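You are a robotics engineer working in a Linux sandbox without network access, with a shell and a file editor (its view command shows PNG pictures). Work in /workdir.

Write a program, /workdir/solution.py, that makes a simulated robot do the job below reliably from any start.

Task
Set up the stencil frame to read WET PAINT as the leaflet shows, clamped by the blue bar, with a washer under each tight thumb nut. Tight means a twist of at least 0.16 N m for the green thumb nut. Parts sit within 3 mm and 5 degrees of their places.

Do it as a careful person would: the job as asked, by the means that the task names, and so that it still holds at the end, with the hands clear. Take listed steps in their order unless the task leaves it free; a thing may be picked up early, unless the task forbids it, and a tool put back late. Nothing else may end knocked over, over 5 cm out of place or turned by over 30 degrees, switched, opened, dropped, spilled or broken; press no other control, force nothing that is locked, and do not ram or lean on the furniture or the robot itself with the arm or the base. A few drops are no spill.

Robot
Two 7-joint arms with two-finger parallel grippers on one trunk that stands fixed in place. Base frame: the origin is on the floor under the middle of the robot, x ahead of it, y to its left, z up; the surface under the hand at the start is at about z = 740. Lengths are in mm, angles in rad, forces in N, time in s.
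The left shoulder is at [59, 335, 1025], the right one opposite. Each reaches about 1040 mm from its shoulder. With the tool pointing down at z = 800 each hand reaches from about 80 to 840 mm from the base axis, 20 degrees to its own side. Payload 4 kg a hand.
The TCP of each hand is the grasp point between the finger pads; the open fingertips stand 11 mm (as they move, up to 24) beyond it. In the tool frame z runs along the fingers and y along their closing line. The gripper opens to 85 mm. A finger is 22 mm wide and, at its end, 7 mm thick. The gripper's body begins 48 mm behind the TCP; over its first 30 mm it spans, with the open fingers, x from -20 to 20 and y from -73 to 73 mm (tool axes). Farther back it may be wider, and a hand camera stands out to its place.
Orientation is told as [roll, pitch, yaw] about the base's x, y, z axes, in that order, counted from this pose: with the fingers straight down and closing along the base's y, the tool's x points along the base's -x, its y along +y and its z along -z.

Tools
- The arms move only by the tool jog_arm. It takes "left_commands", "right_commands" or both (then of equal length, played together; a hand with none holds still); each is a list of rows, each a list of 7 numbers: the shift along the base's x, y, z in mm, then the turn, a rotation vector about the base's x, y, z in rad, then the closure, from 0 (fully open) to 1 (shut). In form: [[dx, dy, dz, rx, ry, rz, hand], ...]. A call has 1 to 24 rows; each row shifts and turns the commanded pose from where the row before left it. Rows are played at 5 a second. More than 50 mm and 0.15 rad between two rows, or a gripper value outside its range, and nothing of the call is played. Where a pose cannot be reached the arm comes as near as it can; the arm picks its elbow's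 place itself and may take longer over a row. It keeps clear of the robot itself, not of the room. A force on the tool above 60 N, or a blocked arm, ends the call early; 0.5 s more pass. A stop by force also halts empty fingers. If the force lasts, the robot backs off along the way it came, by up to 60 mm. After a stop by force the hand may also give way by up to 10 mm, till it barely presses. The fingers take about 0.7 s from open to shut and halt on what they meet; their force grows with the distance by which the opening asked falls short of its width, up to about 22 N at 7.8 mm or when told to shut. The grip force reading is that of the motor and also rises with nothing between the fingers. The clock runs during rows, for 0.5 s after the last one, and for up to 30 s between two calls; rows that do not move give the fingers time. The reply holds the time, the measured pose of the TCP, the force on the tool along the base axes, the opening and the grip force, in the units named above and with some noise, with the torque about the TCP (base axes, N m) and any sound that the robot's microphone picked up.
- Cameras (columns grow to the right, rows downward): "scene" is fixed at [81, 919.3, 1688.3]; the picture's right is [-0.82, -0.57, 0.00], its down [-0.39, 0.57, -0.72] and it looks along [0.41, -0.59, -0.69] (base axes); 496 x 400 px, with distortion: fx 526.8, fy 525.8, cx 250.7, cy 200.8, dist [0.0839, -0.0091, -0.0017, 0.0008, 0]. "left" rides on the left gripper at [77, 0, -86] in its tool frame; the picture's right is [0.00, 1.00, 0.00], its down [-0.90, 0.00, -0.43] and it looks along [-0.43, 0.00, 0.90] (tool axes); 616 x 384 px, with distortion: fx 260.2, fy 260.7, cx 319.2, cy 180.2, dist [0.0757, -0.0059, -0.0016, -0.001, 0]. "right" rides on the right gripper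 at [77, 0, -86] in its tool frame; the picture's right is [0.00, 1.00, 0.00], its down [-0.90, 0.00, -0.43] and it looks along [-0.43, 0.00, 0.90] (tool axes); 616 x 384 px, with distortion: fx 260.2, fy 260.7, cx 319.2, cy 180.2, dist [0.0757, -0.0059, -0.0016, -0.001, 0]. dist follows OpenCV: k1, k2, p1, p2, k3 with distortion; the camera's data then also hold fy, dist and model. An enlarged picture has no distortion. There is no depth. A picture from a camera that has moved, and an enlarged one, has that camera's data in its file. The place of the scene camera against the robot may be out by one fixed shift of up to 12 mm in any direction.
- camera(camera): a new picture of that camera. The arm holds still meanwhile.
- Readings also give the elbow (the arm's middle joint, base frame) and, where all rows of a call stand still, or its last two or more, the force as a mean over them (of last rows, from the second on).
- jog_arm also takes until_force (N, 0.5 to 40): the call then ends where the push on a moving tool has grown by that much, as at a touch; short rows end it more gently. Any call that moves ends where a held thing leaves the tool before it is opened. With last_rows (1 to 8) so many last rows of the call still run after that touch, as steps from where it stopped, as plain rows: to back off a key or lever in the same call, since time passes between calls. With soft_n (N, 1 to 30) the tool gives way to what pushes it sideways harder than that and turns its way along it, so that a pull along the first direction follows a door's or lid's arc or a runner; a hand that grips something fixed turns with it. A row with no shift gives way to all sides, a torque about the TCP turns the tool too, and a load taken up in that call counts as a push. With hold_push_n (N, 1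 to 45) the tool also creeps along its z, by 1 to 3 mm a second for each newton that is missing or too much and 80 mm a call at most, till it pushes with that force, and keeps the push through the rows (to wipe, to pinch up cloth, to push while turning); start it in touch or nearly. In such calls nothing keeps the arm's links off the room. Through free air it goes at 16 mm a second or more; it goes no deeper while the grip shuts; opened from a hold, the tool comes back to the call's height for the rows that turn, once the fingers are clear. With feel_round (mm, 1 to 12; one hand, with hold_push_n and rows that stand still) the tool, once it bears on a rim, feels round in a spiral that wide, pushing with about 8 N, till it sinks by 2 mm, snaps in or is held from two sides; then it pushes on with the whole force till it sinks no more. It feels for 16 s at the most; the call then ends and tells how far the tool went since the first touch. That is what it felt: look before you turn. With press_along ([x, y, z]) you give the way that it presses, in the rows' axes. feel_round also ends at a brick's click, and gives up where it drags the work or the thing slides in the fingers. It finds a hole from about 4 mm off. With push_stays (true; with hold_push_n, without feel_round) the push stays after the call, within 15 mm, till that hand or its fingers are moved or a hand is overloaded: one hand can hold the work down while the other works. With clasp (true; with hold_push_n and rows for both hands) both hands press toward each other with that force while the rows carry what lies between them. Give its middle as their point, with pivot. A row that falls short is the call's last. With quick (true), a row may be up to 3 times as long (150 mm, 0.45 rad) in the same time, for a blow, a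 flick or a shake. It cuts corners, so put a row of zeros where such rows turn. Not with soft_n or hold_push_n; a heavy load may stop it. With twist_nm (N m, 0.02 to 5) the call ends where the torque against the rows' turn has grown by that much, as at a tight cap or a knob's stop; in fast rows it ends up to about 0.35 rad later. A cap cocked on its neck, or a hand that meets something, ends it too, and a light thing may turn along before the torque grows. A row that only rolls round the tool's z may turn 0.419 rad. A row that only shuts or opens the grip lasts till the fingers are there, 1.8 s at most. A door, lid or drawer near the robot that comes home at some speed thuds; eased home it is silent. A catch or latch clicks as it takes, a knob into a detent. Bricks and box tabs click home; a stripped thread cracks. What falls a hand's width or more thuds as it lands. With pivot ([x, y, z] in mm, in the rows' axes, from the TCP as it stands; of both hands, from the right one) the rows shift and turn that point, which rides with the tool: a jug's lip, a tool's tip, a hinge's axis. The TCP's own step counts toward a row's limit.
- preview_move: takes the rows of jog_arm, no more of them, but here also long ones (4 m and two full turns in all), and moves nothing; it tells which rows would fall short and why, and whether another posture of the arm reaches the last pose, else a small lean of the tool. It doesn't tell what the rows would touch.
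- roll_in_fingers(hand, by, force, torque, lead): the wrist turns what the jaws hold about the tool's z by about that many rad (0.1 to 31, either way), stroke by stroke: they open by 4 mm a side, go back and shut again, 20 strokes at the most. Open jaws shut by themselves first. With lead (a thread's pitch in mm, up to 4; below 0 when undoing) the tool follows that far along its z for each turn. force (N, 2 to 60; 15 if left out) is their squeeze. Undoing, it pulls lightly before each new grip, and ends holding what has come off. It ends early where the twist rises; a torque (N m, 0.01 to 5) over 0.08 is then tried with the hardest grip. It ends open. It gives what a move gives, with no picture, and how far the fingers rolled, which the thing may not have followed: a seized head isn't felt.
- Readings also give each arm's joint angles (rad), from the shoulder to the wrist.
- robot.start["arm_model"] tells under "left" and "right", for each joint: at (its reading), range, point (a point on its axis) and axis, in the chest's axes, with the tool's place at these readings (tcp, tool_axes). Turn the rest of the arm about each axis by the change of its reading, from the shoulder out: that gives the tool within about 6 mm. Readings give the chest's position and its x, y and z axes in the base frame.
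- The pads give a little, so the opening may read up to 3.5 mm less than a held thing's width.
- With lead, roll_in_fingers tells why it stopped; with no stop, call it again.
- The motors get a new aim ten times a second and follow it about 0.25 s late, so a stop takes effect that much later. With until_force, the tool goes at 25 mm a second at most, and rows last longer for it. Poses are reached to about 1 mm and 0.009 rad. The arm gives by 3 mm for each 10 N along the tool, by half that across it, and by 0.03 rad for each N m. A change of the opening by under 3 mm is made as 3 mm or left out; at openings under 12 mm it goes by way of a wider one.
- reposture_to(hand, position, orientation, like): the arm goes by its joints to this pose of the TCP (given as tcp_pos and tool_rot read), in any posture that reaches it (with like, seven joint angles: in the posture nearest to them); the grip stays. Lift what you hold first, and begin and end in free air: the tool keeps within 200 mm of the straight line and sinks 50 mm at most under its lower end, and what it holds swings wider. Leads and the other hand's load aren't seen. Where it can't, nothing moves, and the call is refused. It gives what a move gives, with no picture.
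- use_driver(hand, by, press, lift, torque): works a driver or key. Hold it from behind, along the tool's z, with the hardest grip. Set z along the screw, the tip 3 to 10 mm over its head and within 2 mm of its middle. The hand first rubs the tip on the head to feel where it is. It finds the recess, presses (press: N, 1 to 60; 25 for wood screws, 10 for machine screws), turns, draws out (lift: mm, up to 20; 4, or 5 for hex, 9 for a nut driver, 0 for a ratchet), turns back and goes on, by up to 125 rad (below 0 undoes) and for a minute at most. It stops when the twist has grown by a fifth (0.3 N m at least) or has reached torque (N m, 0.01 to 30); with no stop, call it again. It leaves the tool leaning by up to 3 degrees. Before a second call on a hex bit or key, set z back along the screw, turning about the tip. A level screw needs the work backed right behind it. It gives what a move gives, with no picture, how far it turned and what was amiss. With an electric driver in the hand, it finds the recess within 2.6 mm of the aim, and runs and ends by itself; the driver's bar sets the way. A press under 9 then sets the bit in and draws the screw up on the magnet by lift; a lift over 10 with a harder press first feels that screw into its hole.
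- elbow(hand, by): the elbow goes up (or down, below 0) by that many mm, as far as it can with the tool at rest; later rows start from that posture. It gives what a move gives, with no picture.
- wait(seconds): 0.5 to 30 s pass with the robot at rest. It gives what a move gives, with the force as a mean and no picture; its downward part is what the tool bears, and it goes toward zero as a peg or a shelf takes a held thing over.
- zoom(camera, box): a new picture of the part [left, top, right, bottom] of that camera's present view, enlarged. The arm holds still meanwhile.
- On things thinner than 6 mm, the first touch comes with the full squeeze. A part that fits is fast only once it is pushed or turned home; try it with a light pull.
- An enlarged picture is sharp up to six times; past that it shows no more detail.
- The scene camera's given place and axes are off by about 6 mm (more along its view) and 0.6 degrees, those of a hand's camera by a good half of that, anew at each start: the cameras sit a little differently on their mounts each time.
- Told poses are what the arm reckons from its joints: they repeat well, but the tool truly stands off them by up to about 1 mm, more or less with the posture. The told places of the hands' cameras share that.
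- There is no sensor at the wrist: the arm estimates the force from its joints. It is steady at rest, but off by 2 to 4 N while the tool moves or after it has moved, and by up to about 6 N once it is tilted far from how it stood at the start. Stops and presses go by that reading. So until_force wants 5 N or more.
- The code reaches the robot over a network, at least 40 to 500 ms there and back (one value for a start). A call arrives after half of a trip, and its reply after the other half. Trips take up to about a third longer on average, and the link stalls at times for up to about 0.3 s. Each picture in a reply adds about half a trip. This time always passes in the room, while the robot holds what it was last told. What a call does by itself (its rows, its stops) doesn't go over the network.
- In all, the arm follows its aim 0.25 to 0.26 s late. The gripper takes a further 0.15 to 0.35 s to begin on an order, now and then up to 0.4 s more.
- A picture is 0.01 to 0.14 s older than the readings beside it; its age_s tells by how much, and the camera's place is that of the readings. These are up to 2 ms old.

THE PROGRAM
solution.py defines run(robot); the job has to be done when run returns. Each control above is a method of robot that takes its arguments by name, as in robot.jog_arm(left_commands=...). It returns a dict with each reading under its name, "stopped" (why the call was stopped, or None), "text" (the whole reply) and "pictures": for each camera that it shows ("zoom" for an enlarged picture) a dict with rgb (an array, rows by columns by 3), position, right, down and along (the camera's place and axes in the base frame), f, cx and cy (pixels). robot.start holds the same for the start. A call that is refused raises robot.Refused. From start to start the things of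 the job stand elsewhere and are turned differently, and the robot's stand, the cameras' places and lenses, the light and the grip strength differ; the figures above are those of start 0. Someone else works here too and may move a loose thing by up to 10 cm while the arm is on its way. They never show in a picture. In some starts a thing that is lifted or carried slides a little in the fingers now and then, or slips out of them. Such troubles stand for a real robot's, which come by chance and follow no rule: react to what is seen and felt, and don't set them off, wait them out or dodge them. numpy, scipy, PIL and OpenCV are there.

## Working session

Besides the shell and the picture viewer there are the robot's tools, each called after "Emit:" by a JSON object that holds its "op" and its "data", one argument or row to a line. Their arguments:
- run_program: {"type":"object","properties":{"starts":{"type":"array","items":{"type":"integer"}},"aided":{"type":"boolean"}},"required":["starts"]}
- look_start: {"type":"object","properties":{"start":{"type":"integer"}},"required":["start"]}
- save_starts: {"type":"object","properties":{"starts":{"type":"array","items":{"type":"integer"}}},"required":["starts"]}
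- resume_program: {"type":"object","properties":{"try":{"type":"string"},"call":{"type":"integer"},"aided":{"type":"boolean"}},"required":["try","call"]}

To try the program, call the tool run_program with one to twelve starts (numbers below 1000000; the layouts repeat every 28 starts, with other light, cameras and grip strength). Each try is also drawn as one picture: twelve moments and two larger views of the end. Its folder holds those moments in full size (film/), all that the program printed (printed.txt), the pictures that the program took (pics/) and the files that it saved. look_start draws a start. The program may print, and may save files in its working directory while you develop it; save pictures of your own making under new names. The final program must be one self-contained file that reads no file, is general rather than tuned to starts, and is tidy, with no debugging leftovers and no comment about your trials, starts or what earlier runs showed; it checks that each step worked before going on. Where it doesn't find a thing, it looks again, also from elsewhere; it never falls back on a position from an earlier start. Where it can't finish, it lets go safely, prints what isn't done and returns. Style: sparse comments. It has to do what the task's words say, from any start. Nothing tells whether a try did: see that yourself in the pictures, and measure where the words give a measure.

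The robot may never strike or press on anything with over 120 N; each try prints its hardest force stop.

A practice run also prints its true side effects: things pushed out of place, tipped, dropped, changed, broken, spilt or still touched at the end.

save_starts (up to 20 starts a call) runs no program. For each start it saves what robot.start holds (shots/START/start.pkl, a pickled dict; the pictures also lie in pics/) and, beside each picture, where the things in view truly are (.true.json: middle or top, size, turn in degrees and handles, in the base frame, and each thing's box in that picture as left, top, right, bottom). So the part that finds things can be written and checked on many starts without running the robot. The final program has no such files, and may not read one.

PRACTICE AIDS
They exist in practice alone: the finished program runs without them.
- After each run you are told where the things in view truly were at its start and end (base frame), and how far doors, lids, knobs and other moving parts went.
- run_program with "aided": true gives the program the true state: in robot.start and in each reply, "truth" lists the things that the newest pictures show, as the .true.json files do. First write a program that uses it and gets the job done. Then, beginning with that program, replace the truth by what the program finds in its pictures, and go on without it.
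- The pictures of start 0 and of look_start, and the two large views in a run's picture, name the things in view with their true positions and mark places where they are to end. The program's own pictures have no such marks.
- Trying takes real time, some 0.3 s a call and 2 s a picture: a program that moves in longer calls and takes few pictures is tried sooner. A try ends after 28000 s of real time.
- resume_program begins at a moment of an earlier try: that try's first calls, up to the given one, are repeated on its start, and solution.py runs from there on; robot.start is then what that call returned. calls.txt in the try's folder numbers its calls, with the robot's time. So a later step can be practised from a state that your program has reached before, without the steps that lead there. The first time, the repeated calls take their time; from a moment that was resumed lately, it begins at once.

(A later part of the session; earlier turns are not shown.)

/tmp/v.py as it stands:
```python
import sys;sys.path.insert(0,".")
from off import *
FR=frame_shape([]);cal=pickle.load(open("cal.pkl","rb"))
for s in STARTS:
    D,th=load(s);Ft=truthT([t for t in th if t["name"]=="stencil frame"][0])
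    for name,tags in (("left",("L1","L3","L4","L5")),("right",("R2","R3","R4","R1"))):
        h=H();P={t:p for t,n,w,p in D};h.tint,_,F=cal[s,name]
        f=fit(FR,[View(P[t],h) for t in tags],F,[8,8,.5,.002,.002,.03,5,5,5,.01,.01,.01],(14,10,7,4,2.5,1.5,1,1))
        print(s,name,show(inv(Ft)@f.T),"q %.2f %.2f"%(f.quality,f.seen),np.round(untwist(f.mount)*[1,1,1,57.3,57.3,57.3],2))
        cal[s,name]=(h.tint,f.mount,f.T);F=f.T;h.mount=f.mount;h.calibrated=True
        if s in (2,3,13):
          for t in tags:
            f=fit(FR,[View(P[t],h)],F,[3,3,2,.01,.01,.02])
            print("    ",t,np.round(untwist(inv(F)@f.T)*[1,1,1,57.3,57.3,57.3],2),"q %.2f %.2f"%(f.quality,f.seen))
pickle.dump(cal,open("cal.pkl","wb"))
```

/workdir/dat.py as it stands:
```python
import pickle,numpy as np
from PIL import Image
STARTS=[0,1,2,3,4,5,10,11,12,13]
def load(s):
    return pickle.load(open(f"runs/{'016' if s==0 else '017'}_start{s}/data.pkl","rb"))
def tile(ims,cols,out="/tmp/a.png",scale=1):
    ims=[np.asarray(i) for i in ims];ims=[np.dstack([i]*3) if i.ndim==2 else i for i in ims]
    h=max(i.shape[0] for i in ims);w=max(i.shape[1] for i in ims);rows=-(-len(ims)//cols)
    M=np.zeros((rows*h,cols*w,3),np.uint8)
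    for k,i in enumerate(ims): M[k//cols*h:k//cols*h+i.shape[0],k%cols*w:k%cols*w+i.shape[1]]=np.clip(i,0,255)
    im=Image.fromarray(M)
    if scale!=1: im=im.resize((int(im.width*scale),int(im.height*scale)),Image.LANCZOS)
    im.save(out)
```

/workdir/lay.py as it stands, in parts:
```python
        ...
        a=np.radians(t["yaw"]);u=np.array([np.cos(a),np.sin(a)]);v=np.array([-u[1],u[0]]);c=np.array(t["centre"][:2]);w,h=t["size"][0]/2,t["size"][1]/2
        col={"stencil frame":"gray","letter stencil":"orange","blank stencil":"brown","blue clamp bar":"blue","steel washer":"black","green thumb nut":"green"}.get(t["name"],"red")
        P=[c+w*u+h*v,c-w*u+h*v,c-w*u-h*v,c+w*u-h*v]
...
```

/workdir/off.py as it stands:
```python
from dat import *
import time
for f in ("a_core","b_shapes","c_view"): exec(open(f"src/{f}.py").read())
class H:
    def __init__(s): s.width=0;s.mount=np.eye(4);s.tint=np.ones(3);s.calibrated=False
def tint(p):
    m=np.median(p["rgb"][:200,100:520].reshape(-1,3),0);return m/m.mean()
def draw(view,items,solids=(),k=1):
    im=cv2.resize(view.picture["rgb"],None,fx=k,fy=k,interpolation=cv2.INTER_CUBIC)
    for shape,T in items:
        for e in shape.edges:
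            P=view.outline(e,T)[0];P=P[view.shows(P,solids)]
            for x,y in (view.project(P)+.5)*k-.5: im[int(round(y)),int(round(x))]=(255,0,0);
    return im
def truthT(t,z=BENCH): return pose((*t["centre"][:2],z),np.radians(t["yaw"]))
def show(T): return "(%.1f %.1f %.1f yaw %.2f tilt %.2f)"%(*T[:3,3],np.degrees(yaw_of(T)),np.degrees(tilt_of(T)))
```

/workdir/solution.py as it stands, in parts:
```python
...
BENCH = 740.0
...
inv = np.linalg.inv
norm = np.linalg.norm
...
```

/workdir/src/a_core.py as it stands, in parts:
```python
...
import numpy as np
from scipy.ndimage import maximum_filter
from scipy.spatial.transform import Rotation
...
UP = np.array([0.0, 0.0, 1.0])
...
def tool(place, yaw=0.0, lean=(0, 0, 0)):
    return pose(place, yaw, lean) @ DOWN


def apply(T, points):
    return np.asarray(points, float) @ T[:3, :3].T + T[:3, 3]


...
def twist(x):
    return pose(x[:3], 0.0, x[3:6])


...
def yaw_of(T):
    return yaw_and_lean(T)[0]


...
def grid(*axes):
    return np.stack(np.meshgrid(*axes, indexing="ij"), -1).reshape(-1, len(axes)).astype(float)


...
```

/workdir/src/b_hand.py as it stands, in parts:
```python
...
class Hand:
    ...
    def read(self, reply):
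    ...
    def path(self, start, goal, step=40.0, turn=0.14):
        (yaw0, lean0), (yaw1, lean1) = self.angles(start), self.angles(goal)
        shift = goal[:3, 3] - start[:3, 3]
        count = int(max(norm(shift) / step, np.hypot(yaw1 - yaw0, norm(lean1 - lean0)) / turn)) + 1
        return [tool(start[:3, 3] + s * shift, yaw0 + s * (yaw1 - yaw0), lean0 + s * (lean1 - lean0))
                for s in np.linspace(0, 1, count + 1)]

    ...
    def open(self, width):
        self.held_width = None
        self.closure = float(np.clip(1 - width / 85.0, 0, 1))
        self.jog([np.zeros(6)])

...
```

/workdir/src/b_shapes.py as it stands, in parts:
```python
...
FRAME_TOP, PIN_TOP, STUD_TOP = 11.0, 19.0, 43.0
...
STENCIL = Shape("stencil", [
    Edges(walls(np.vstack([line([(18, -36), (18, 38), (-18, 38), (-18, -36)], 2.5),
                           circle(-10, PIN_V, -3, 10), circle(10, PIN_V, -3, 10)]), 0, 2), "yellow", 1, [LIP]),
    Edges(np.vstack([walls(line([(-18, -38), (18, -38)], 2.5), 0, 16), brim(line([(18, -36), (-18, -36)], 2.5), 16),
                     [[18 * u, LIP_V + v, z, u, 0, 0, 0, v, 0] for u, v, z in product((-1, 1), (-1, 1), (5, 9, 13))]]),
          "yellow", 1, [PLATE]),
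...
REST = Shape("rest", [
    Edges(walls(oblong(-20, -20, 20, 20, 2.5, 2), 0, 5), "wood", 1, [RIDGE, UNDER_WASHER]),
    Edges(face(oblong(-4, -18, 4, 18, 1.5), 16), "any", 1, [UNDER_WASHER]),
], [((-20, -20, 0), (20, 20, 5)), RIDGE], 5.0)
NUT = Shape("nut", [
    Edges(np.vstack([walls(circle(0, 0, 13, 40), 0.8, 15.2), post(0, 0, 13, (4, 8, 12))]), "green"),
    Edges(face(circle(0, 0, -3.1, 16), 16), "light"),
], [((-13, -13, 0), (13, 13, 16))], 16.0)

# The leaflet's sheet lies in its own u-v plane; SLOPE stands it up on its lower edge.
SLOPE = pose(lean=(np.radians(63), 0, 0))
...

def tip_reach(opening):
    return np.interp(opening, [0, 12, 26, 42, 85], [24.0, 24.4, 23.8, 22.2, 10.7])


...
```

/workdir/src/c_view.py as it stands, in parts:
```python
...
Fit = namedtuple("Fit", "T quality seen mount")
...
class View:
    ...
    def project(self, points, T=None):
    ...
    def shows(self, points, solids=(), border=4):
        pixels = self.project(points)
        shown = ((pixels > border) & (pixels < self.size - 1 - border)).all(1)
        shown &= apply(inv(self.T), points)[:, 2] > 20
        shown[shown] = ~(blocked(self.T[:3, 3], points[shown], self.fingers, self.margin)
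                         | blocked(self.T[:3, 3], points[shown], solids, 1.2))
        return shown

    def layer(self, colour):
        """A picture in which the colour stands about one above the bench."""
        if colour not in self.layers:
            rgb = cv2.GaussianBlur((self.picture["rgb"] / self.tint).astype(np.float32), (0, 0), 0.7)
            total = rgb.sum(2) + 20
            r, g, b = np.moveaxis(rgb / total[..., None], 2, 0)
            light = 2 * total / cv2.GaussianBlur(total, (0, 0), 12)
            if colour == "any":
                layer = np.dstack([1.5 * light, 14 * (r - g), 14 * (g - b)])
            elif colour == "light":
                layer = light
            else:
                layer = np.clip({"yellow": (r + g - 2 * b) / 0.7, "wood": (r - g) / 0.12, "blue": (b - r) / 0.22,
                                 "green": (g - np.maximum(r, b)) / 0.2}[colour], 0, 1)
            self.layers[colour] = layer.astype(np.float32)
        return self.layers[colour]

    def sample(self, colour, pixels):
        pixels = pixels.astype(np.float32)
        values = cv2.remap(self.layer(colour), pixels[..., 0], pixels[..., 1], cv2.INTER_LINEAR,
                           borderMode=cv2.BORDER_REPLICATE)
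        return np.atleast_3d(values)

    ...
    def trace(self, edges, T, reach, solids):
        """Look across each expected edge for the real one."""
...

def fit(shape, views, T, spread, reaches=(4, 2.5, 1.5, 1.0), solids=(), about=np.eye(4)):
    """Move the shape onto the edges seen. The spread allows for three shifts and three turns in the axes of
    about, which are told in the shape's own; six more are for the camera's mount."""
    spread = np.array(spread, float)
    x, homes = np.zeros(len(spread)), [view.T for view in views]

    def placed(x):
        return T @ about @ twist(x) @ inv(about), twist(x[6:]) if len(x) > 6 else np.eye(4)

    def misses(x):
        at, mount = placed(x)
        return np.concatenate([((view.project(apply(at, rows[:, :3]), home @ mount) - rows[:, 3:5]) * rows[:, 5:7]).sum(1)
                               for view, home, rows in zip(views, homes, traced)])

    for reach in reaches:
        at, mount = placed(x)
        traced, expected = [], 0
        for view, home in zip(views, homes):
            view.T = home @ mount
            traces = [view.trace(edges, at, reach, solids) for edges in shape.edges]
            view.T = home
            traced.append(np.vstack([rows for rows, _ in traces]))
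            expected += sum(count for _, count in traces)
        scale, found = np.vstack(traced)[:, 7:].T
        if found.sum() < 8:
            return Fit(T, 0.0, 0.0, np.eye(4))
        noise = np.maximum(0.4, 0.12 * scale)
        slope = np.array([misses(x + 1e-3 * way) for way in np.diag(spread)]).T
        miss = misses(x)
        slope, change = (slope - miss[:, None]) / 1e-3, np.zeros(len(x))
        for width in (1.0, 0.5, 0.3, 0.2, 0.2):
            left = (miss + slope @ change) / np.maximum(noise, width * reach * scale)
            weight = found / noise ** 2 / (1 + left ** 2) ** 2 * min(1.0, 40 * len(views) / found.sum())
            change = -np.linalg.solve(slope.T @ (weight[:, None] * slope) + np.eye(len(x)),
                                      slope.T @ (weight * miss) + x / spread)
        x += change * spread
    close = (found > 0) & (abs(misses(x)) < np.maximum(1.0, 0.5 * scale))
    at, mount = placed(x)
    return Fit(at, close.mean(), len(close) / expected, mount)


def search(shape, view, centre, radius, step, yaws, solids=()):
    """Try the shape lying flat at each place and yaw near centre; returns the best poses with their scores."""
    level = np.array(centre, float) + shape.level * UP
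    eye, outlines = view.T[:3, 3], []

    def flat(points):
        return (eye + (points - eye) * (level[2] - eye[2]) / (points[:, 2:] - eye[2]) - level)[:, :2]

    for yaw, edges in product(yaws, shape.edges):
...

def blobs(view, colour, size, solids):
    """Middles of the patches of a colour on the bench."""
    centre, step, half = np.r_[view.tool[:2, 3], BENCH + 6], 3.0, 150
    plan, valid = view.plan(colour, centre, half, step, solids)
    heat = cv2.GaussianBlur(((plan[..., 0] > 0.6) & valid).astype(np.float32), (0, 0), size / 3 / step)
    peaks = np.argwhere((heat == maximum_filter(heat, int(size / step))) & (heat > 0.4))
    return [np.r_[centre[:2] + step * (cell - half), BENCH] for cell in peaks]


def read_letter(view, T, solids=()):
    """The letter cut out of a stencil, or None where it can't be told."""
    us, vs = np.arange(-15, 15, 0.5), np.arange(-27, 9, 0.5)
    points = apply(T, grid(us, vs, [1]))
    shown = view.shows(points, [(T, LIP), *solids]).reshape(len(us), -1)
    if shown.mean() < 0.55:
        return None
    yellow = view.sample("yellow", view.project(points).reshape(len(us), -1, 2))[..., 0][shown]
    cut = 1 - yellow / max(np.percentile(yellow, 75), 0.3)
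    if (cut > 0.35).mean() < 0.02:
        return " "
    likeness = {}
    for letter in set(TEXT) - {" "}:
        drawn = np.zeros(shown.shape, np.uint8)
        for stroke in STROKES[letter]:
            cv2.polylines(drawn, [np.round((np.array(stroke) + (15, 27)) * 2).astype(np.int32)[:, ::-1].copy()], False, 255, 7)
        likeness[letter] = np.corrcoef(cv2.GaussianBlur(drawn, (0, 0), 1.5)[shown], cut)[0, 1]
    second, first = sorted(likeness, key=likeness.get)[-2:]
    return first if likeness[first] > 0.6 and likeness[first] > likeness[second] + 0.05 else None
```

```bash
cd /workdir; python - <<'E'
p="src/c_view.py";s=open(p).read()
old=s[s.index("def fit("):s.index("def search(")]
new='''def fit(shape, views, T, spread, reaches=(4, 2.5, 1.5, 1.0), solids=(), about=np.eye(4)):
    """Move the shape onto the edges seen. The spread allows for three shifts and three turns in the axes of
    about, which are told in the shape's own; six more are for the camera's mount."""
    spread = np.r_[spread, 0.25]
    x, homes = np.zeros(len(spread)), [view.T for view in views]

    def placed(x):
        return T @ about @ twist(x) @ inv(about), twist(x[6:]) if len(x) > 7 else np.eye(4)

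    def misses(x):
        at, mount = placed(x)
        gaps = [(view.project(apply(at, rows[:, :3]), home @ mount) - rows[:, 3:5]) * rows[:, 5:7]
                for view, home, rows in zip(views, homes, traced)]
        return np.vstack(gaps).sum(1) + x[-1]  # blur makes a part look a little fatter or thinner

    for reach in reaches:
        at, mount = placed(x)
        traced, expected = [], 0
        for view, home in zip(views, homes):
            view.T = home @ mount
            traces = [view.trace(edges, at, reach, solids) for edges in shape.edges]
            view.T = home
            traced.append(np.vstack([rows for rows, _ in traces]))
            expected += sum(count for _, count in traces)
        scale, found = np.vstack(traced)[:, 7:].T
        if found.sum() < 8:
            return Fit(T, 0.0, 0.0, np.eye(4))
        noise = np.maximum(0.4, 0.12 * scale)
        slope = np.array([misses(x + 1e-3 * way) for way in np.diag(spread)]).T
        miss = misses(x)
        slope, change = (slope - miss[:, None]) / 1e-3, np.zeros(len(x))
        for width in (1.0, 0.5, 0.3, 0.2, 0.2):
            left = (miss + slope @ change) / np.maximum(2 * noise, width * reach * scale)
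            weight = found / noise ** 2 / (1 + left ** 2) ** 2 * min(1.0, 100 * len(views) / found.sum())
            change = -np.linalg.solve(slope.T @ (weight[:, None] * slope) + np.eye(len(x)),
                                      slope.T @ (weight * miss) + x / spread)
        x += change * spread
    close = (found > 0) & (abs(misses(x)) < np.maximum(1.0, 0.5 * scale))
    at, mount = placed(x)
    return Fit(at, close.mean(), len(close) / expected, mount)


'''
open(p,"w").write(s.replace(old,new))
E
sed -i 's/\[8,8,.5,.002,.002,.03/[8,8,.7,.005,.005,.03/; s/if s in (2,3,13)/if s in (2,13)/' /tmp/v.py; python /tmp/v.py | cut -c1-120 | head -40
cat > /tmp/w.py <<'E'
import sys;sys.path.insert(0,".")
from off import *
cal=pickle.load(open("cal.pkl","rb"));ims=[]
for s in STARTS:
    D,th=load(s)
    for tag,name,w,p in D:
        if tag not in ("L1","L2","R1"): continue
        h=H();h.tint,h.mount,F=cal[s,name];h.calibrated=True;v=View(p,h)
        c=search(LEAFLET,v,np.r_[780,v.tool[1,3],BENCH],330,5.0,np.radians(np.arange(-116,-63,2.)))
        out=[];items=[]
        for sc,T in c[:3]:
            T=search(LEAFLET,v,T[:3,3],60,4.0,yaw_of(T)+np.radians(np.arange(-4,5,1.)))
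            if not T: continue
            f=fit(LEAFLET,[v],T[0][1],[20,20,.5,.03,.001,.05],(12,8,5,3,2))
            out.append("%.2f %s q%.2f s%.2f"%(sc,show(f.T),f.quality,f.seen));items.append((LEAFLET,f.T))
        if s in (0,4,13): print(s,tag,out);ims.append(draw(v,items))
tile(ims,3)
E
python /tmp/w.py
```

```text
0 left (-0.3 0.2 0.3 yaw 0.02 tilt 0.07) q 0.98 0.60 [-2.27 -1.2   5.21  0.25 -0.35  0.15]
0 right (-0.7 -1.0 0.2 yaw 0.16 tilt 0.12) q 0.99 0.41 [ 0.35 -2.11 -3.19 -0.1  -0.6  -0.12]
1 left (-0.7 0.3 2.4 yaw -0.39 tilt 0.15) q 0.98 0.62 [ 0.37 -2.21 -4.45 -0.35  0.04  0.03]
1 right (1.1 1.9 0.6 yaw -0.47 tilt 0.25) q 0.99 0.41 [ 2.74  1.87  3.4   0.21 -0.03  0.34]
2 left (0.4 2.6 0.7 yaw 0.31 tilt 0.31) q 0.98 0.64 [-1.08 -2.34 -8.81 -0.19 -0.2  -0.15]
     L1 [ 0.01 -0.02  0.07  0.02  0.   -0.01] q 0.97 0.89
     L3 [ 0.   -0.01  0.12  0.14 -0.03  0.03] q 1.00 0.39
     L4 [-0.19 -0.   -0.03 -0.03 -0.08  0.01] q 0.98 1.00
     L5 [ 0.    0.03 -0.17  0.19 -0.04  0.05] q 1.00 0.39
2 right (-0.7 -0.6 0.4 yaw 0.35 tilt 0.05) q 0.99 0.42 [-3.16  0.31 -1.66 -0.31 -0.06  0.03]
     R2 [ 0.11  0.01 -0.3   0.1  -0.03  0.02] q 0.98 0.43
     R3 [0.   0.04 0.15 0.17 0.02 0.  ] q 1.00 0.74
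     R4 [-0.05  0.07  0.24 -0.01  0.16 -0.01] q 1.00 0.41
     R1 [ 0.15 -0.29  0.47  0.14  0.04  0.04] q 1.00 0.20
3 left (-0.6 -0.7 -0.1 yaw 0.02 tilt 0.21) q 0.98 0.61 [-0.75 -1.63  5.31  0.14  0.25 -0.24]
3 right (0.5 -0.5 0.1 yaw -0.08 tilt 0.16) q 1.00 0.43 [-0.51 -1.17 -8.54  0.05  0.04  0.12]
4 left (-0.5 -0.1 0.4 yaw -0.11 tilt 0.08) q 0.98 0.62 [ 1.29 -3.11  1.77 -0.11  0.18  0.17]
4 right (-1.1 -0.3 0.7 yaw -0.02 tilt 0.18) q 0.99 0.42 [-0.72  0.84 -4.23  0.1  -0.24  0.24]
5 left (0.4 0.0 0.8 yaw 0.36 tilt 0.04) q 0.98 0.61 [ 0.77  0.48 -6.71  0.09  0.   -0.19]
5 right (1.4 0.7 0.6 yaw 0.28 tilt 0.21) q 1.00 0.44 [ 0.07 -2.19 -2.7   0.25 -0.28  0.29]
10 left (0.2 -0.5 0.4 yaw 0.01 tilt 0.10) q 0.98 0.61 [ 6.22  0.06 -1.08 -0.   -0.02 -0.1 ]
10 right (-0.3 -0.9 -0.7 yaw -0.28 tilt 0.09) q 0.99 0.41 [-4.14 -1.83  1.68 -0.13  0.22  0.01]
11 left (-0.2 0.2 0.8 yaw -0.33 tilt 0.02) q 0.98 0.63 [ 3.15 -3.16 -3.82 -0.29  0.06 -0.53]
11 right (-0.6 1.3 0.4 yaw -0.49 tilt 0.09) q 0.99 0.42 [-2.6  -0.73  2.21 -0.01  0.04  0.1 ]
12 left (-0.6 0.4 0.4 yaw 0.51 tilt 0.09) q 0.98 0.62 [ 1.94 -2.37 -1.99 -0.26 -0.02 -0.28]
12 right (-1.2 -0.2 -0.3 yaw 0.11 tilt 0.14) q 0.99 0.40 [-0.99 -0.04  5.94 -0.25  0.26 -0.12]
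13 left (0.9 0.1 -0.3 yaw 0.09 tilt 0.05) q 0.98 0.62 [ 1.14 -3.33 -1.1  -0.24  0.14  0.21]
     L1 [-0.09 -0.02  0.02  0.07 -0.03  0.01] q 0.97 0.79
     L3 [-0.    0.01  0.07 -0.    0.04  0.03] q 1.00 0.41
     L4 [-0.01 -0.01  0.02 -0.05 -0.   -0.01] q 0.98 1.00
     L5 [-0.   -0.01  0.07 -0.17 -0.18  0.05] q 1.00 0.42
13 right (1.2 1.5 -1.7 yaw 0.25 tilt 0.09) q 1.00 0.43 [ 0.18 -4.2   0.13 -0.06  0.17 -0.2 ]
     R2 [-0.27 -0.1  -0.48 -0.1  -0.03  0.02] q 0.98 0.45
     R3 [-0.13 -0.01 -0.08 -0.17 -0.08 -0.01] q 1.00 0.72
     R4 [-0.01 -0.3  -0.2   0.08  0.07 -0.11] q 1.00 0.44
     R1 [ 0.1   0.26  0.17 -0.11 -0.12  0.11] q 1.00 0.23
0 L1 ['0.83 (765.3 85.3 742.0 yaw -90.03 tilt 1.35) q0.91 s1.00', '0.62 (765.3 85.3 742.0 yaw -90.03 tilt 1.34) q0.91 s1.00', '0.60 (767.5 88.5 740.0 yaw -90.00 tilt 2.21) q0.85 s1.00']
0 L2 ['0.53 (767.1 183.7 740.0 yaw -89.92 tilt 0.00) q0.75 s0.73', '0.52 (767.2 85.9 740.0 yaw -89.91 tilt 0.18) q1.00 s0.69', '0.52 (767.2 85.8 740.0 yaw -89.91 tilt 0.20) q1.00 s0.69']
0 R1 ['0.55 (768.6 -516.8 740.0 yaw -90.12 tilt 0.50) q0.71 s0.94', '0.54 (768.7 -530.8 739.9 yaw -90.06 tilt 1.66) q0.73 s0.95', '0.53 (767.9 -23.2 740.0 yaw -89.63 tilt 0.00) q0.69 s0.75']
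4 L1 ['0.74 (758.4 288.0 741.2 yaw -87.03 tilt 3.65) q0.85 s1.00', '0.61 (758.4 288.0 741.2 yaw -87.03 tilt 3.63) q0.85 s1.00', '0.58 (578.2 195.6 740.3 yaw -90.13 tilt 0.73) q0.63 s1.00']
4 L2 ['0.70 (758.0 290.6 740.5 yaw -87.13 tilt 2.07) q0.92 s0.84', '0.60 (758.0 290.6 740.5 yaw -87.13 tilt 1.90) q0.92 s0.84', '0.58 (757.2 315.2 740.1 yaw -87.12 tilt 1.33) q0.73 s0.99']
4 R1 ['0.59 (770.3 -448.1 740.5 yaw -90.14 tilt 2.95) q0.88 s0.92', '0.54 (770.8 -412.5 740.0 yaw -90.01 tilt 0.06) q0.71 s0.91', '0.38 (770.9 -293.0 740.0 yaw -90.05 tilt 1.74) q0.58 s0.90']
13 L1 ['0.82 (759.5 77.8 741.8 yaw -92.24 tilt 1.94) q0.87 s1.00', '0.60 (606.6 87.7 740.3 yaw -89.94 tilt 0.11) q0.62 s1.00', '0.59 (759.6 77.8 741.7 yaw -92.24 tilt 1.97) q0.87 s1.00']
13 L2 ['0.58 (763.5 136.5 740.0 yaw -92.28 tilt 0.00) q0.84 s0.70', '0.57 (761.2 78.7 740.0 yaw -92.28 tilt 0.10) q1.00 s0.69', '0.55 (761.2 78.8 740.0 yaw -92.28 tilt 0.06) q1.00 s0.69']
13 R1 ['0.55 (767.5 -562.5 740.0 yaw -89.98 tilt 2.67) q0.72 s0.95', '0.54 (767.1 -558.0 740.3 yaw -90.04 tilt 3.42) q0.70 s0.96', '0.46 (754.9 -27.3 740.0 yaw -91.92 tilt 0.00) q0.65 s0.69']
```

View /tmp/a.png

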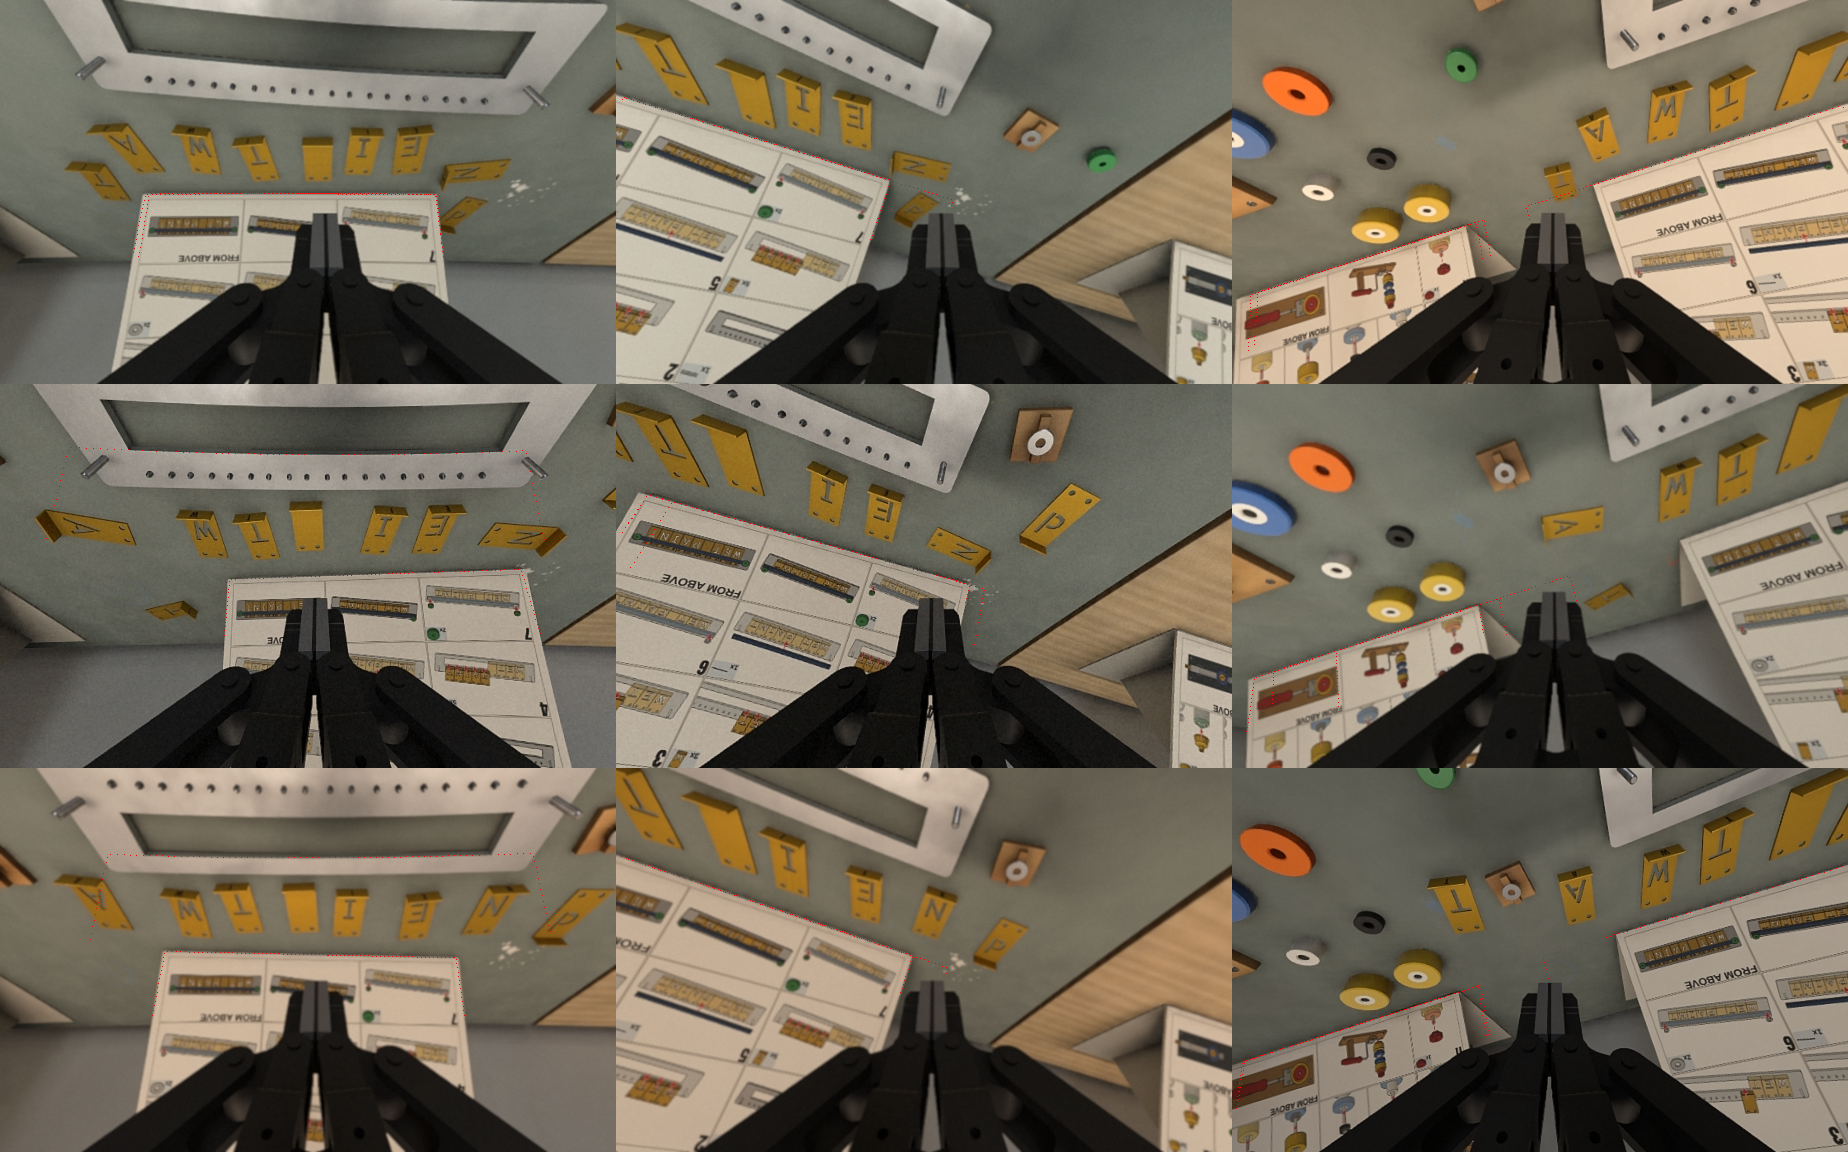

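```bash
cd /workdir; python - <<'E'
p="src/b_shapes.py";s=open(p).read()
old=s[s.index("# The leaflet's sheet"):s.index("def tip_reach")]
s=s.replace(old,"\n")
open(p,"w").write(s)
p="src/c_view.py";s=open(p).read()
old=s[s.index("def blobs("):s.index("def read_letter(")]
new='''class Chart:
    """One wide view redrawn as a map of the bench."""
    XS, YS = np.arange(160, 940, 4.0), np.arange(-640, 720, 4.0)

    def __init__(self, view, frame):
        points = grid(self.XS, self.YS, [BENCH])
        self.view, self.pixels = view, view.project(points).reshape(len(self.XS), -1, 2)
        self.shown = view.shows(points, [(frame, ((-209, -49, 0), (209, 49, FRAME_TOP)))]).reshape(len(self.XS), -1)
        total, yellow = self.colour("total"), self.colour("yellow")
        level = np.median(total[self.shown & (self.XS < 720)[:, None] & (abs(self.YS) < 500)])
        white = self.shown & (total > 1.35 * level) & (yellow < 0.25)
        count, labels, stats, _ = cv2.connectedComponentsWithStats(white.astype(np.uint8), connectivity=4)
        paper = np.zeros(white.shape, np.uint8)
        for k in range(1, count):
            if stats[k, cv2.CC_STAT_AREA] > 250 and stats[k, cv2.CC_STAT_TOP] + stats[k, cv2.CC_STAT_HEIGHT] > len(self.XS) - 30:
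                cv2.fillConvexPoly(paper, cv2.convexHull(cv2.findNonZero((labels == k).astype(np.uint8))), 1)
        self.paper = paper > 0

    def colour(self, name):
        return self.view.sample(name, self.pixels)[..., 0]

    def patches(self, colour, size):
        mask = (self.colour(colour) > 0.6) & self.shown & ~self.paper
        heat = cv2.GaussianBlur(mask.astype(np.float32), (0, 0), size / 12)
        peaks = np.argwhere((heat == maximum_filter(heat, size // 4)) & (heat > 0.4))
        return [np.array([self.XS[i], self.YS[j], BENCH]) for i, j in peaks]


class Leaflets:
    """The leaflets as slopes that rise from the near edge of the paper."""
    HEIGHT, RUN = 268.0, 0.5

    def __init__(self, charts):
        votes = sum(np.where(chart.paper, 1.0, -1.0) * chart.shown for chart in charts)
        paper = cv2.morphologyEx((votes > 0).astype(np.uint8), cv2.MORPH_OPEN, np.ones((3, 5), np.uint8))
        solid = np.maximum.accumulate(paper, axis=0)
        self.front = np.where(solid.any(0), Chart.XS[solid.argmax(0)], np.inf)
        outside, inside = (cv2.distanceTransform(mask, cv2.DIST_L2, 5) for mask in (1 - solid, solid))
        self.gaps = np.minimum(4 * (outside - inside) - 2, 500)

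    def gap(self, points):
        height = points[:, 2] - BENCH
        i = np.clip((points[:, 0] - self.RUN * height - Chart.XS[0]) / 4 + 0.5, 0, len(Chart.XS) - 1).astype(int)
        j = np.clip((points[:, 1] - Chart.YS[0]) / 4 + 0.5, 0, len(Chart.YS) - 1).astype(int)
        return np.maximum(0.9 * self.gaps[i, j], height - self.HEIGHT).min()


'''
s=s.replace(old,new)
s=s.replace('''            elif colour == "light":
                layer = light
''','''            elif colour in ("light", "total"):
                layer = light if colour == "light" else total
''')
open(p,"w").write(s)
E
sed -i 's/\[8,8,.7,.005,.005,.03/[8,8,.3,.005,.005,.03/' /tmp/v.py; python /tmp/v.py >/dev/null
cat > /tmp/w.py <<'E'
import sys;sys.path.insert(0,".")
from off import *
cal=pickle.load(open("cal.pkl","rb"));ims=[]
YAWS=np.radians(np.arange(0,360,5.))
for s in STARTS:
    D,th=load(s);charts=[];errs=[];txt=""
    for tag,name,w,p in D:
        if tag not in ("L1","L2","R1"): continue
        h=H();h.tint,h.mount,F=cal[s,name];h.calibrated=True;v=View(p,h)
        t0=time.time();c=Chart(v,F);charts.append(c)
        for shape,col,size,yaws,tn in ((STENCIL,"yellow",36,YAWS,"stencil"),(REST,"wood",32,YAWS[:36],"steel washer"),(NUT,"green",24,[0],"green thumb nut")):
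          for seed in c.patches(col,size):
            r=search(shape,v,seed,30,1.5,yaws)
            if not r: continue
            f=fit(shape,[v],r[0][1],[3,3,.3,.003,.003,.08])
            t=min([t for t in th if t["name"].endswith(tn)],key=lambda t:norm(np.array(t["centre"][:2])-f.T[:2,3]))
            e=inv(truthT(t))@f.T;d=norm(e[:2,3])
            if s in (0,3): txt+="\n  %s %s %.2f q%.2f s%.2f d%.1f a%.0f %s"%(tag,shape.name,r[0][0],f.quality,f.seen,d,np.degrees(yaw_of(e)),read_letter(v,f.T) if shape is STENCIL else "") if (shape is not REST or r[0][0]>.35) else ""
    L=Leaflets(charts)
    im=np.dstack([sum(c.paper&c.shown for c in charts)*80,(L.gaps<0)*120,sum(c.shown for c in charts)*60])[::-1,::-1]
    ims.append(im);print(s,txt,"%.1f"%(time.time()-t0))
tile(ims,5)
E
python /tmp/w.py
```

```text
0 
  L1 stencil 0.61 q0.85 s1.00 d0.8 a0 W
  L1 stencil 0.61 q0.87 s1.00 d0.8 a-1 T
  L1 stencil 0.62 q0.88 s1.00 d0.5 a0 A
  L1 stencil 0.61 q0.86 s1.00 d0.9 a0 W
  L1 stencil 0.63 q0.90 s1.00 d1.4 a-1  
  L1 stencil 0.63 q0.84 s1.00 d1.2 a0 I
  L1 stencil 0.63 q0.88 s1.00 d1.6 a-0 E
  L1 stencil 0.60 q0.87 s1.00 d0.8 a-1 T
  L1 stencil 0.55 q0.89 s1.00 d1.5 a-0 N
  L1 stencil 0.55 q0.80 s1.00 d0.7 a-0 None
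  L1 stencil 0.55 q0.89 s1.00 d1.5 a-0 N
  L1 stencil 0.55 q0.80 s1.00 d0.7 a-0 None
  L1 stencil 0.45 q0.75 s1.00 d0.5 a-0 P
  L1 stencil 0.43 q0.75 s1.00 d0.6 a-0 P
  L1 rest 0.51 q0.44 s1.00 d213.1 a-7 
  L1 rest 0.56 q0.57 s1.00 d174.6 a5 
  L1 rest 0.50 q0.62 s1.00 d266.0 a8 
  L1 rest 0.47 q0.49 s1.00 d175.6 a5 
  L1 rest 0.57 q0.66 s1.00 d306.5 a-81 
  L1 rest 0.48 q0.51 s1.00 d193.9 a15 
  L1 rest 0.44 q0.30 s1.00 d244.6 a-87 
  L1 rest 0.50 q0.31 s1.00 d260.5 a-77 
  L1 rest 0.44 q0.44 s1.00 d284.0 a7 
  L1 rest 0.51 q0.59 s1.00 d158.8 a-73 
  L1 rest 0.52 q0.47 s1.00 d230.2 a-5 
  L1 rest 0.41 q0.50 s1.00 d230.2 a-5 
  L1 rest 0.49 q0.59 s1.00 d198.2 a-10 
  L1 rest 0.40 q0.59 s1.00 d198.4 a-10 
  L2 stencil 0.62 q0.88 s0.96 d0.3 a-1 T
  L2 stencil 0.68 q0.85 s1.00 d1.0 a-0  
  L2 stencil 0.68 q0.93 s1.00 d0.6 a-0 I
  L2 stencil 0.65 q0.94 s1.00 d1.0 a-0 E
  L2 stencil 0.61 q0.88 s0.96 d0.3 a-1 T
  L2 stencil 0.56 q0.90 s1.00 d1.0 a-0 N
  L2 stencil 0.55 q0.90 s1.00 d1.0 a-0 N
  L2 stencil 0.44 q0.85 s0.82 d0.7 a-0 P
  L2 stencil 0.34 q0.53 s0.87 d18.5 a-180 None
  L2 rest 0.72 q0.78 s1.00 d2.8 a-0 
  L2 rest 0.56 q0.50 s0.97 d265.3 a8 
  L2 rest 0.52 q0.53 s1.00 d309.0 a9 
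  L2 rest 0.49 q0.60 s1.00 d194.8 a15 
  L2 rest 0.45 q0.33 s1.00 d258.8 a87 
  L2 rest 0.40 q0.36 s1.00 d291.3 a-83 
  L2 rest 0.52 q0.55 s1.00 d130.0 a-74 
  L2 rest 0.49 q0.50 s1.00 d159.2 a-74 
  L2 rest 0.40 q0.58 s0.73 d198.1 a79 
  L2 rest 0.40 q0.56 s0.81 d246.9 a94 
  L2 nut 0.69 q0.66 s1.00 d0.5 a26 
  R1 stencil 0.23 q0.13 s1.00 d279.2 a-73 None
  R1 stencil 0.68 q0.97 s1.00 d0.7 a0 A
  R1 stencil 0.68 q0.93 s1.00 d0.7 a0 W
  R1 stencil 0.64 q0.90 s1.00 d1.5 a-0 None
  R1 stencil 0.22 q0.36 s1.00 d180.4 a-31 None
  R1 stencil 0.22 q0.34 s1.00 d266.2 a-39 None
  R1 stencil 0.66 q0.88 s0.94 d0.7 a-0  
  R1 stencil 0.65 q0.97 s1.00 d0.8 a0 A
  R1 stencil 0.67 q0.92 s1.00 d0.7 a0 W
  R1 stencil 0.65 q0.90 s1.00 d1.5 a-0 None
  R1 stencil 0.58 q0.85 s1.00 d0.9 a0 None
  R1 stencil 0.58 q0.84 s1.00 d0.9 a0 None
  R1 rest 0.60 q0.31 s1.00 d194.8 a12 
  R1 rest 0.46 q0.67 s0.61 d373.6 a-90 
  R1 rest 0.51 q0.56 s1.00 d218.0 a-7 
  R1 rest 0.49 q0.45 s1.00 d269.7 a7 
  R1 rest 0.37 q0.39 s1.00 d264.4 a68 
  R1 rest 0.52 q0.50 s0.90 d303.6 a9 
  R1 rest 0.43 q0.32 s1.00 d337.5 a43 
  R1 rest 0.57 q0.58 s1.00 d210.6 a-85 
  R1 rest 0.46 q0.38 s1.00 d224.1 a3 
  R1 rest 0.45 q0.36 s1.00 d283.8 a17 
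  R1 rest 0.55 q0.66 s1.00 d227.5 a-6 
  R1 rest 0.52 q0.73 s1.00 d266.2 a84 
  R1 nut 0.82 q0.73 s1.00 d0.6 a59  1.7
1  1.5
2  1.6
3 
  L1 stencil 0.63 q0.89 s1.00 d0.6 a0 T
  L1 stencil 0.63 q0.87 s1.00 d0.9 a-0 W
  L1 stencil 0.60 q0.81 s1.00 d0.2 a-0  
  L1 stencil 0.64 q0.89 s1.00 d0.6 a0 T
  L1 stencil 0.60 q0.89 s1.00 d0.6 a0 E
  L1 stencil 0.63 q0.87 s1.00 d0.9 a-0 W
  L1 stencil 0.59 q0.89 s1.00 d0.9 a0 I
  L1 stencil 0.55 q0.78 s1.00 d1.6 a0 N
  L1 stencil 0.58 q0.83 s1.00 d1.3 a-0 A
  L1 stencil 0.53 q0.78 s1.00 d1.6 a0 N
  L1 rest 0.59 q0.68 s1.00 d228.2 a-24 
  L1 rest 0.52 q0.53 s1.00 d151.5 a-9 
  L1 rest 0.74 q0.69 s1.00 d2.7 a0 
  L1 rest 0.51 q0.43 s1.00 d300.8 a65 
  L1 rest 0.52 q0.60 s1.00 d217.8 a66 
  L1 rest 0.51 q0.55 s1.00 d184.1 a-84 
  L1 rest 0.45 q0.53 s1.00 d151.5 a-9 
  L1 rest 0.52 q0.34 s1.00 d259.7 a-87 
  L1 rest 0.52 q0.59 s1.00 d125.1 a-38 
  L1 rest 0.46 q0.59 s1.00 d65.7 a-12 
  L1 rest 0.53 q0.61 s1.00 d125.0 a-38 
  L1 nut 0.29 q0.67 s0.39 d5.0 a-6 
  L2 stencil 0.63 q0.93 s1.00 d0.5 a1 P
  L2 stencil 0.64 q0.94 s1.00 d0.5 a1 P
  L2 stencil 0.65 q0.90 s0.93 d0.5 a-0 None
  L2 stencil 0.66 q0.92 s1.00 d0.4 a-0  
  L2 stencil 0.64 q0.90 s0.93 d0.5 a-0 None
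  L2 stencil 0.62 q0.93 s1.00 d0.5 a0 E
  L2 stencil 0.63 q0.90 s1.00 d0.6 a-0 I
  L2 stencil 0.60 q0.89 s1.00 d1.4 a0 N
  L2 stencil 0.57 q0.89 s1.00 d1.4 a0 N
  L2 rest 0.72 q0.72 s1.00 d2.7 a-0 
  L2 rest 0.59 q0.59 s1.00 d65.2 a-5 
  L2 rest 0.54 q0.59 s1.00 d65.3 a-5 
  L2 rest 0.45 q0.45 s1.00 d297.5 a-25 
  L2 rest 0.44 q0.49 s1.00 d218.8 a-24 
  L2 rest 0.50 q0.53 s1.00 d185.2 a7 
  L2 rest 0.46 q0.36 s1.00 d255.9 a-97 
  L2 rest 0.58 q0.65 s1.00 d124.8 a-39 
  L2 rest 0.46 q0.43 s1.00 d147.5 a-38 
  L2 rest 0.35 q0.33 s1.00 d210.9 a38 
  L2 nut 0.78 q0.60 s1.00 d1.4 a179 
  R1 stencil 0.22 q0.11 s1.00 d95.3 a162 None
  R1 stencil 0.77 q0.82 s1.00 d1.5 a-0 T
  R1 stencil 0.74 q0.82 s1.00 d1.5 a-0 T
  R1 stencil 0.71 q0.96 s1.00 d0.5 a-0 T
  R1 stencil 0.71 q0.93 s1.00 d0.8 a0 W
  R1 stencil 0.63 q0.91 s1.00 d1.0 a-1 A
  R1 stencil 0.55 q0.92 s0.83 d0.6 a-1  
  R1 stencil 0.21 q0.37 s1.00 d182.8 a-160 None
  R1 stencil 0.72 q0.96 s1.00 d0.6 a0 T
  R1 stencil 0.22 q0.34 s1.00 d249.2 a-169 None
  R1 stencil 0.71 q0.93 s1.00 d0.9 a0 W
  R1 stencil 0.64 q0.91 s1.00 d1.0 a-1 A
  R1 rest 0.56 q0.30 s1.00 d223.4 a9 
  R1 rest 0.54 q0.60 s1.00 d146.9 a-62 
  R1 rest 0.56 q0.60 s1.00 d138.4 a28 
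  R1 rest 0.46 q0.59 s0.89 d334.9 a78 
  R1 rest 0.60 q0.55 s1.00 d227.6 a-24 
  R1 rest 0.53 q0.48 s1.00 d155.3 a-9 
  R1 rest 0.79 q0.84 s1.00 d1.8 a-0 
  R1 rest 0.58 q0.60 s1.00 d65.5 a-14 
  R1 rest 0.44 q0.42 s1.00 d292.3 a-26 
  R1 rest 0.45 q0.46 s1.00 d218.7 a-24 
  R1 rest 0.37 q0.44 s1.00 d154.0 a63 
  R1 rest 0.43 q0.40 s1.00 d240.5 a44 
  R1 rest 0.44 q0.32 s1.00 d149.6 a70 
  R1 rest 0.58 q0.47 s1.00 d71.5 a-103 
  R1 nut 0.79 q0.73 s1.00 d1.6 a-3  1.6
4  1.4
5  1.5
10  1.3
11  1.4
12  1.4
13  1.3
```

View /tmp/a.png

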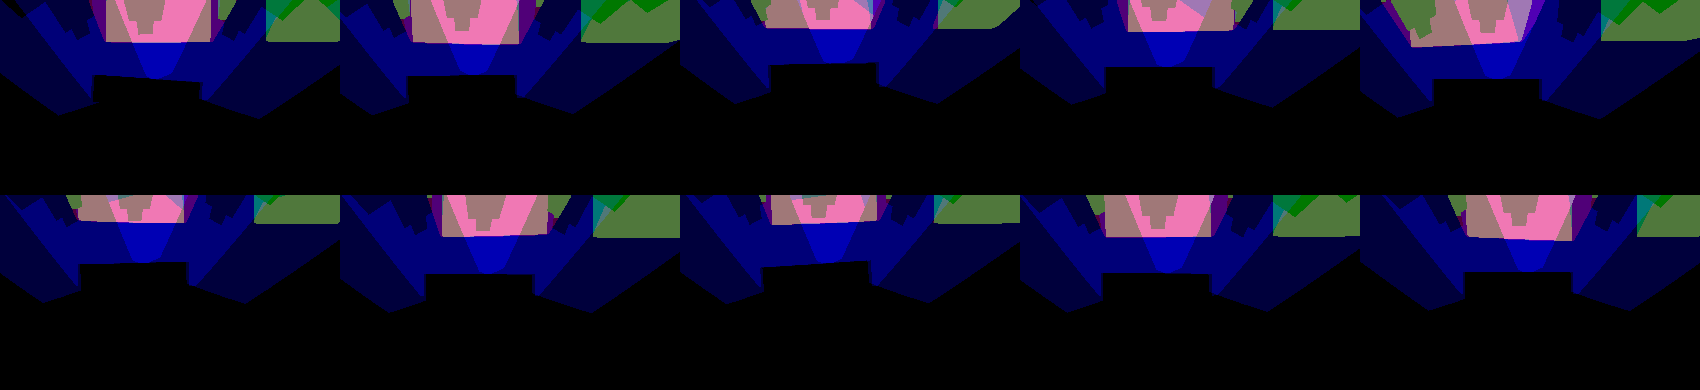

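```bash
cd /workdir; python - <<'E'
p="src/c_view.py";s=open(p).read()
s=s.replace('''"wood": (r - g) / 0.12''','''"wood": (r - 1.5 * g + 0.5 * b) / 0.08''')
s=s.replace('''        solid = np.maximum.accumulate(paper, axis=0)
        self.front = np.where(solid.any(0), Chart.XS[solid.argmax(0)], np.inf)
''','''        front = np.where(paper.any(0), Chart.XS[paper.argmax(0)], np.inf)
        self.front = np.where(front < minimum_filter(front, 31) + 17, front, np.inf)
        solid = (Chart.XS[:, None] >= self.front).astype(np.uint8)
''')
open(p,"w").write(s)
E
sed -i 's/import maximum_filter/import maximum_filter, minimum_filter/' src/a_core.py
cat > /tmp/w.py <<'E'
import sys;sys.path.insert(0,".")
from off import *
cal=pickle.load(open("cal.pkl","rb"));ims=[]
YAWS=np.radians(np.arange(0,360,5.))
for s in STARTS:
    D,th=load(s)
    for tag,name,w,p in D:
        if ":" not in tag: continue
        h=H();h.tint,h.mount,F=cal[s,name];h.calibrated=True;v=View(p,h)
        kind=tag.split(":")[1]
        t=min([t for t in th if t["name"]==kind],key=lambda t:norm(v.project(np.array(t["centre"],float))-v.size/2))
        T=truthT(t)
        if kind=="steel washer":
            r=search(REST,v,T[:3,3]+(5,5,0),25,1.0,YAWS[:36]);f=fit(REST,[v],r[0][1],[3,3,.3,.003,.003,.08])
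            w=search(WASHER,v,f.T[:3,3]+16*UP,8,.5,[0]);g=fit(WASHER,[v],w[0][1],[2,2,.3,.003,.003,.001],(1.5,1,.7))
            print(s,tag,"%.2f q%.2f"%(r[0][0],f.quality),show(inv(T)@f.T),"%.2f q%.2f"%(w[0][0],g.quality),show(inv(T)@g.T)[:16])
            if s in (0,3,5): c=v.project(T[:3,3]+8*UP).astype(int);ims.append(draw(v,[(REST,f.T),(WASHER,g.T)],k=2)[max(0,2*c[1]-200):,max(0,2*c[0]-200):][:400,:400])
        if kind=="green thumb nut":
            r=search(NUT,v,T[:3,3]+(5,5,0),25,1.0,[0]);f=fit(NUT,[v],r[0][1],[3,3,.3,.003,.003,.001])
            print(s,tag,"%.2f q%.2f"%(r[0][0],f.quality),show(inv(T)@f.T)[:16])
            if s in (0,3): c=v.project(T[:3,3]+8*UP).astype(int);ims.append(draw(v,[(NUT,f.T)],k=2)[max(0,2*c[1]-200):,max(0,2*c[0]-200):][:400,:400])
tile(ims[:8],4)
E
python /tmp/w.py
```

```text
0 L2:steel washer 0.72 q0.78 (1.4 -1.3 0.3 yaw -0.41 tilt 0.27) 0.99 q0.97 (0.4 -0.6 16.3 y
0 L2:green thumb nut 0.66 q0.68 (-0.1 0.4 -0.1 y
0 R1:green thumb nut 0.83 q0.71 (-0.7 -0.0 0.1 y
1 L2:steel washer 0.66 q0.75 (3.0 -1.0 0.3 yaw -0.54 tilt 0.33) 0.99 q0.96 (2.1 -0.5 16.3 y
1 L2:green thumb nut 0.69 q0.68 (-2.6 -0.6 0.3 y
1 R1:steel washer 0.86 q0.64 (-1.6 -1.0 -0.1 yaw -0.49 tilt 0.27) 1.00 q1.00 (-1.1 -0.5 15.9 
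2 L2:steel washer 0.78 q0.82 (2.6 -2.3 0.1 yaw 0.26 tilt 0.29) 0.99 q0.93 (1.6 -1.7 16.2 y
2 L2:green thumb nut 0.71 q0.69 (0.3 -2.6 0.2 ya
2 R1:steel washer 0.80 q0.77 (1.0 -0.1 0.4 yaw -0.07 tilt 0.27) 0.99 q1.00 (1.0 0.8 16.4 ya
2 R1:green thumb nut 0.90 q0.73 (1.0 0.7 0.2 yaw
3 L2:steel washer 0.76 q0.70 (1.3 -0.8 0.3 yaw -0.22 tilt 0.20) 1.00 q0.99 (0.3 -0.1 16.3 y
3 L2:green thumb nut 0.73 q0.69 (0.3 0.3 0.1 yaw
3 R1:steel washer 0.80 q0.74 (-1.7 0.4 0.1 yaw -0.08 tilt 0.23) 0.99 q1.00 (-1.2 1.1 16.0 y
3 R1:green thumb nut 0.75 q0.71 (-1.4 -1.1 0.2 y
4 L2:steel washer 0.80 q0.78 (0.9 -1.1 0.2 yaw -0.47 tilt 0.19) 1.00 q0.96 (0.4 -0.7 16.2 y
4 R1:steel washer 0.82 q0.78 (0.2 -1.3 0.2 yaw -0.28 tilt 0.24) 1.00 q0.97 (0.7 -0.5 16.3 y
5 L2:green thumb nut 0.74 q0.68 (0.4 0.2 0.1 yaw
5 R1:steel washer 0.57 q0.76 (-2.2 -0.4 0.1 yaw -0.39 tilt 0.15) 1.00 q0.99 (-1.6 0.1 16.1 y
5 R1:green thumb nut 0.80 q0.69 (1.8 -0.4 -0.1 y
10 L2:steel washer 0.74 q0.84 (0.7 -1.1 0.2 yaw 0.62 tilt 0.22) 1.00 q1.00 (-0.2 -0.5 16.2 
10 R1:steel washer 0.80 q0.84 (0.0 1.2 0.2 yaw 0.09 tilt 0.33) 1.00 q1.00 (0.5 1.7 16.2 ya
10 R1:green thumb nut 0.79 q0.69 (1.1 1.2 0.0 yaw
11 L2:steel washer 0.77 q0.74 (0.9 -1.6 0.1 yaw 0.40 tilt 0.28) 0.99 q0.99 (0.3 -1.0 16.2 y
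12 L2:steel washer 0.76 q0.79 (0.8 -0.3 0.2 yaw 0.35 tilt 0.31) 1.00 q1.00 (0.2 0.3 16.2 ya
12 R1:steel washer 0.82 q0.82 (0.8 -1.0 0.0 yaw -0.24 tilt 0.33) 1.00 q0.99 (1.7 -0.4 16.1 y
13 L2:steel washer 0.75 q0.78 (0.6 -0.4 0.2 yaw -0.07 tilt 0.29) 1.00 q1.00 (-0.2 0.3 16.2 y
13 R1:steel washer 0.82 q0.69 (1.2 0.0 -0.0 yaw -0.19 tilt 0.31) 1.00 q1.00 (1.6 0.8 15.8 ya
```

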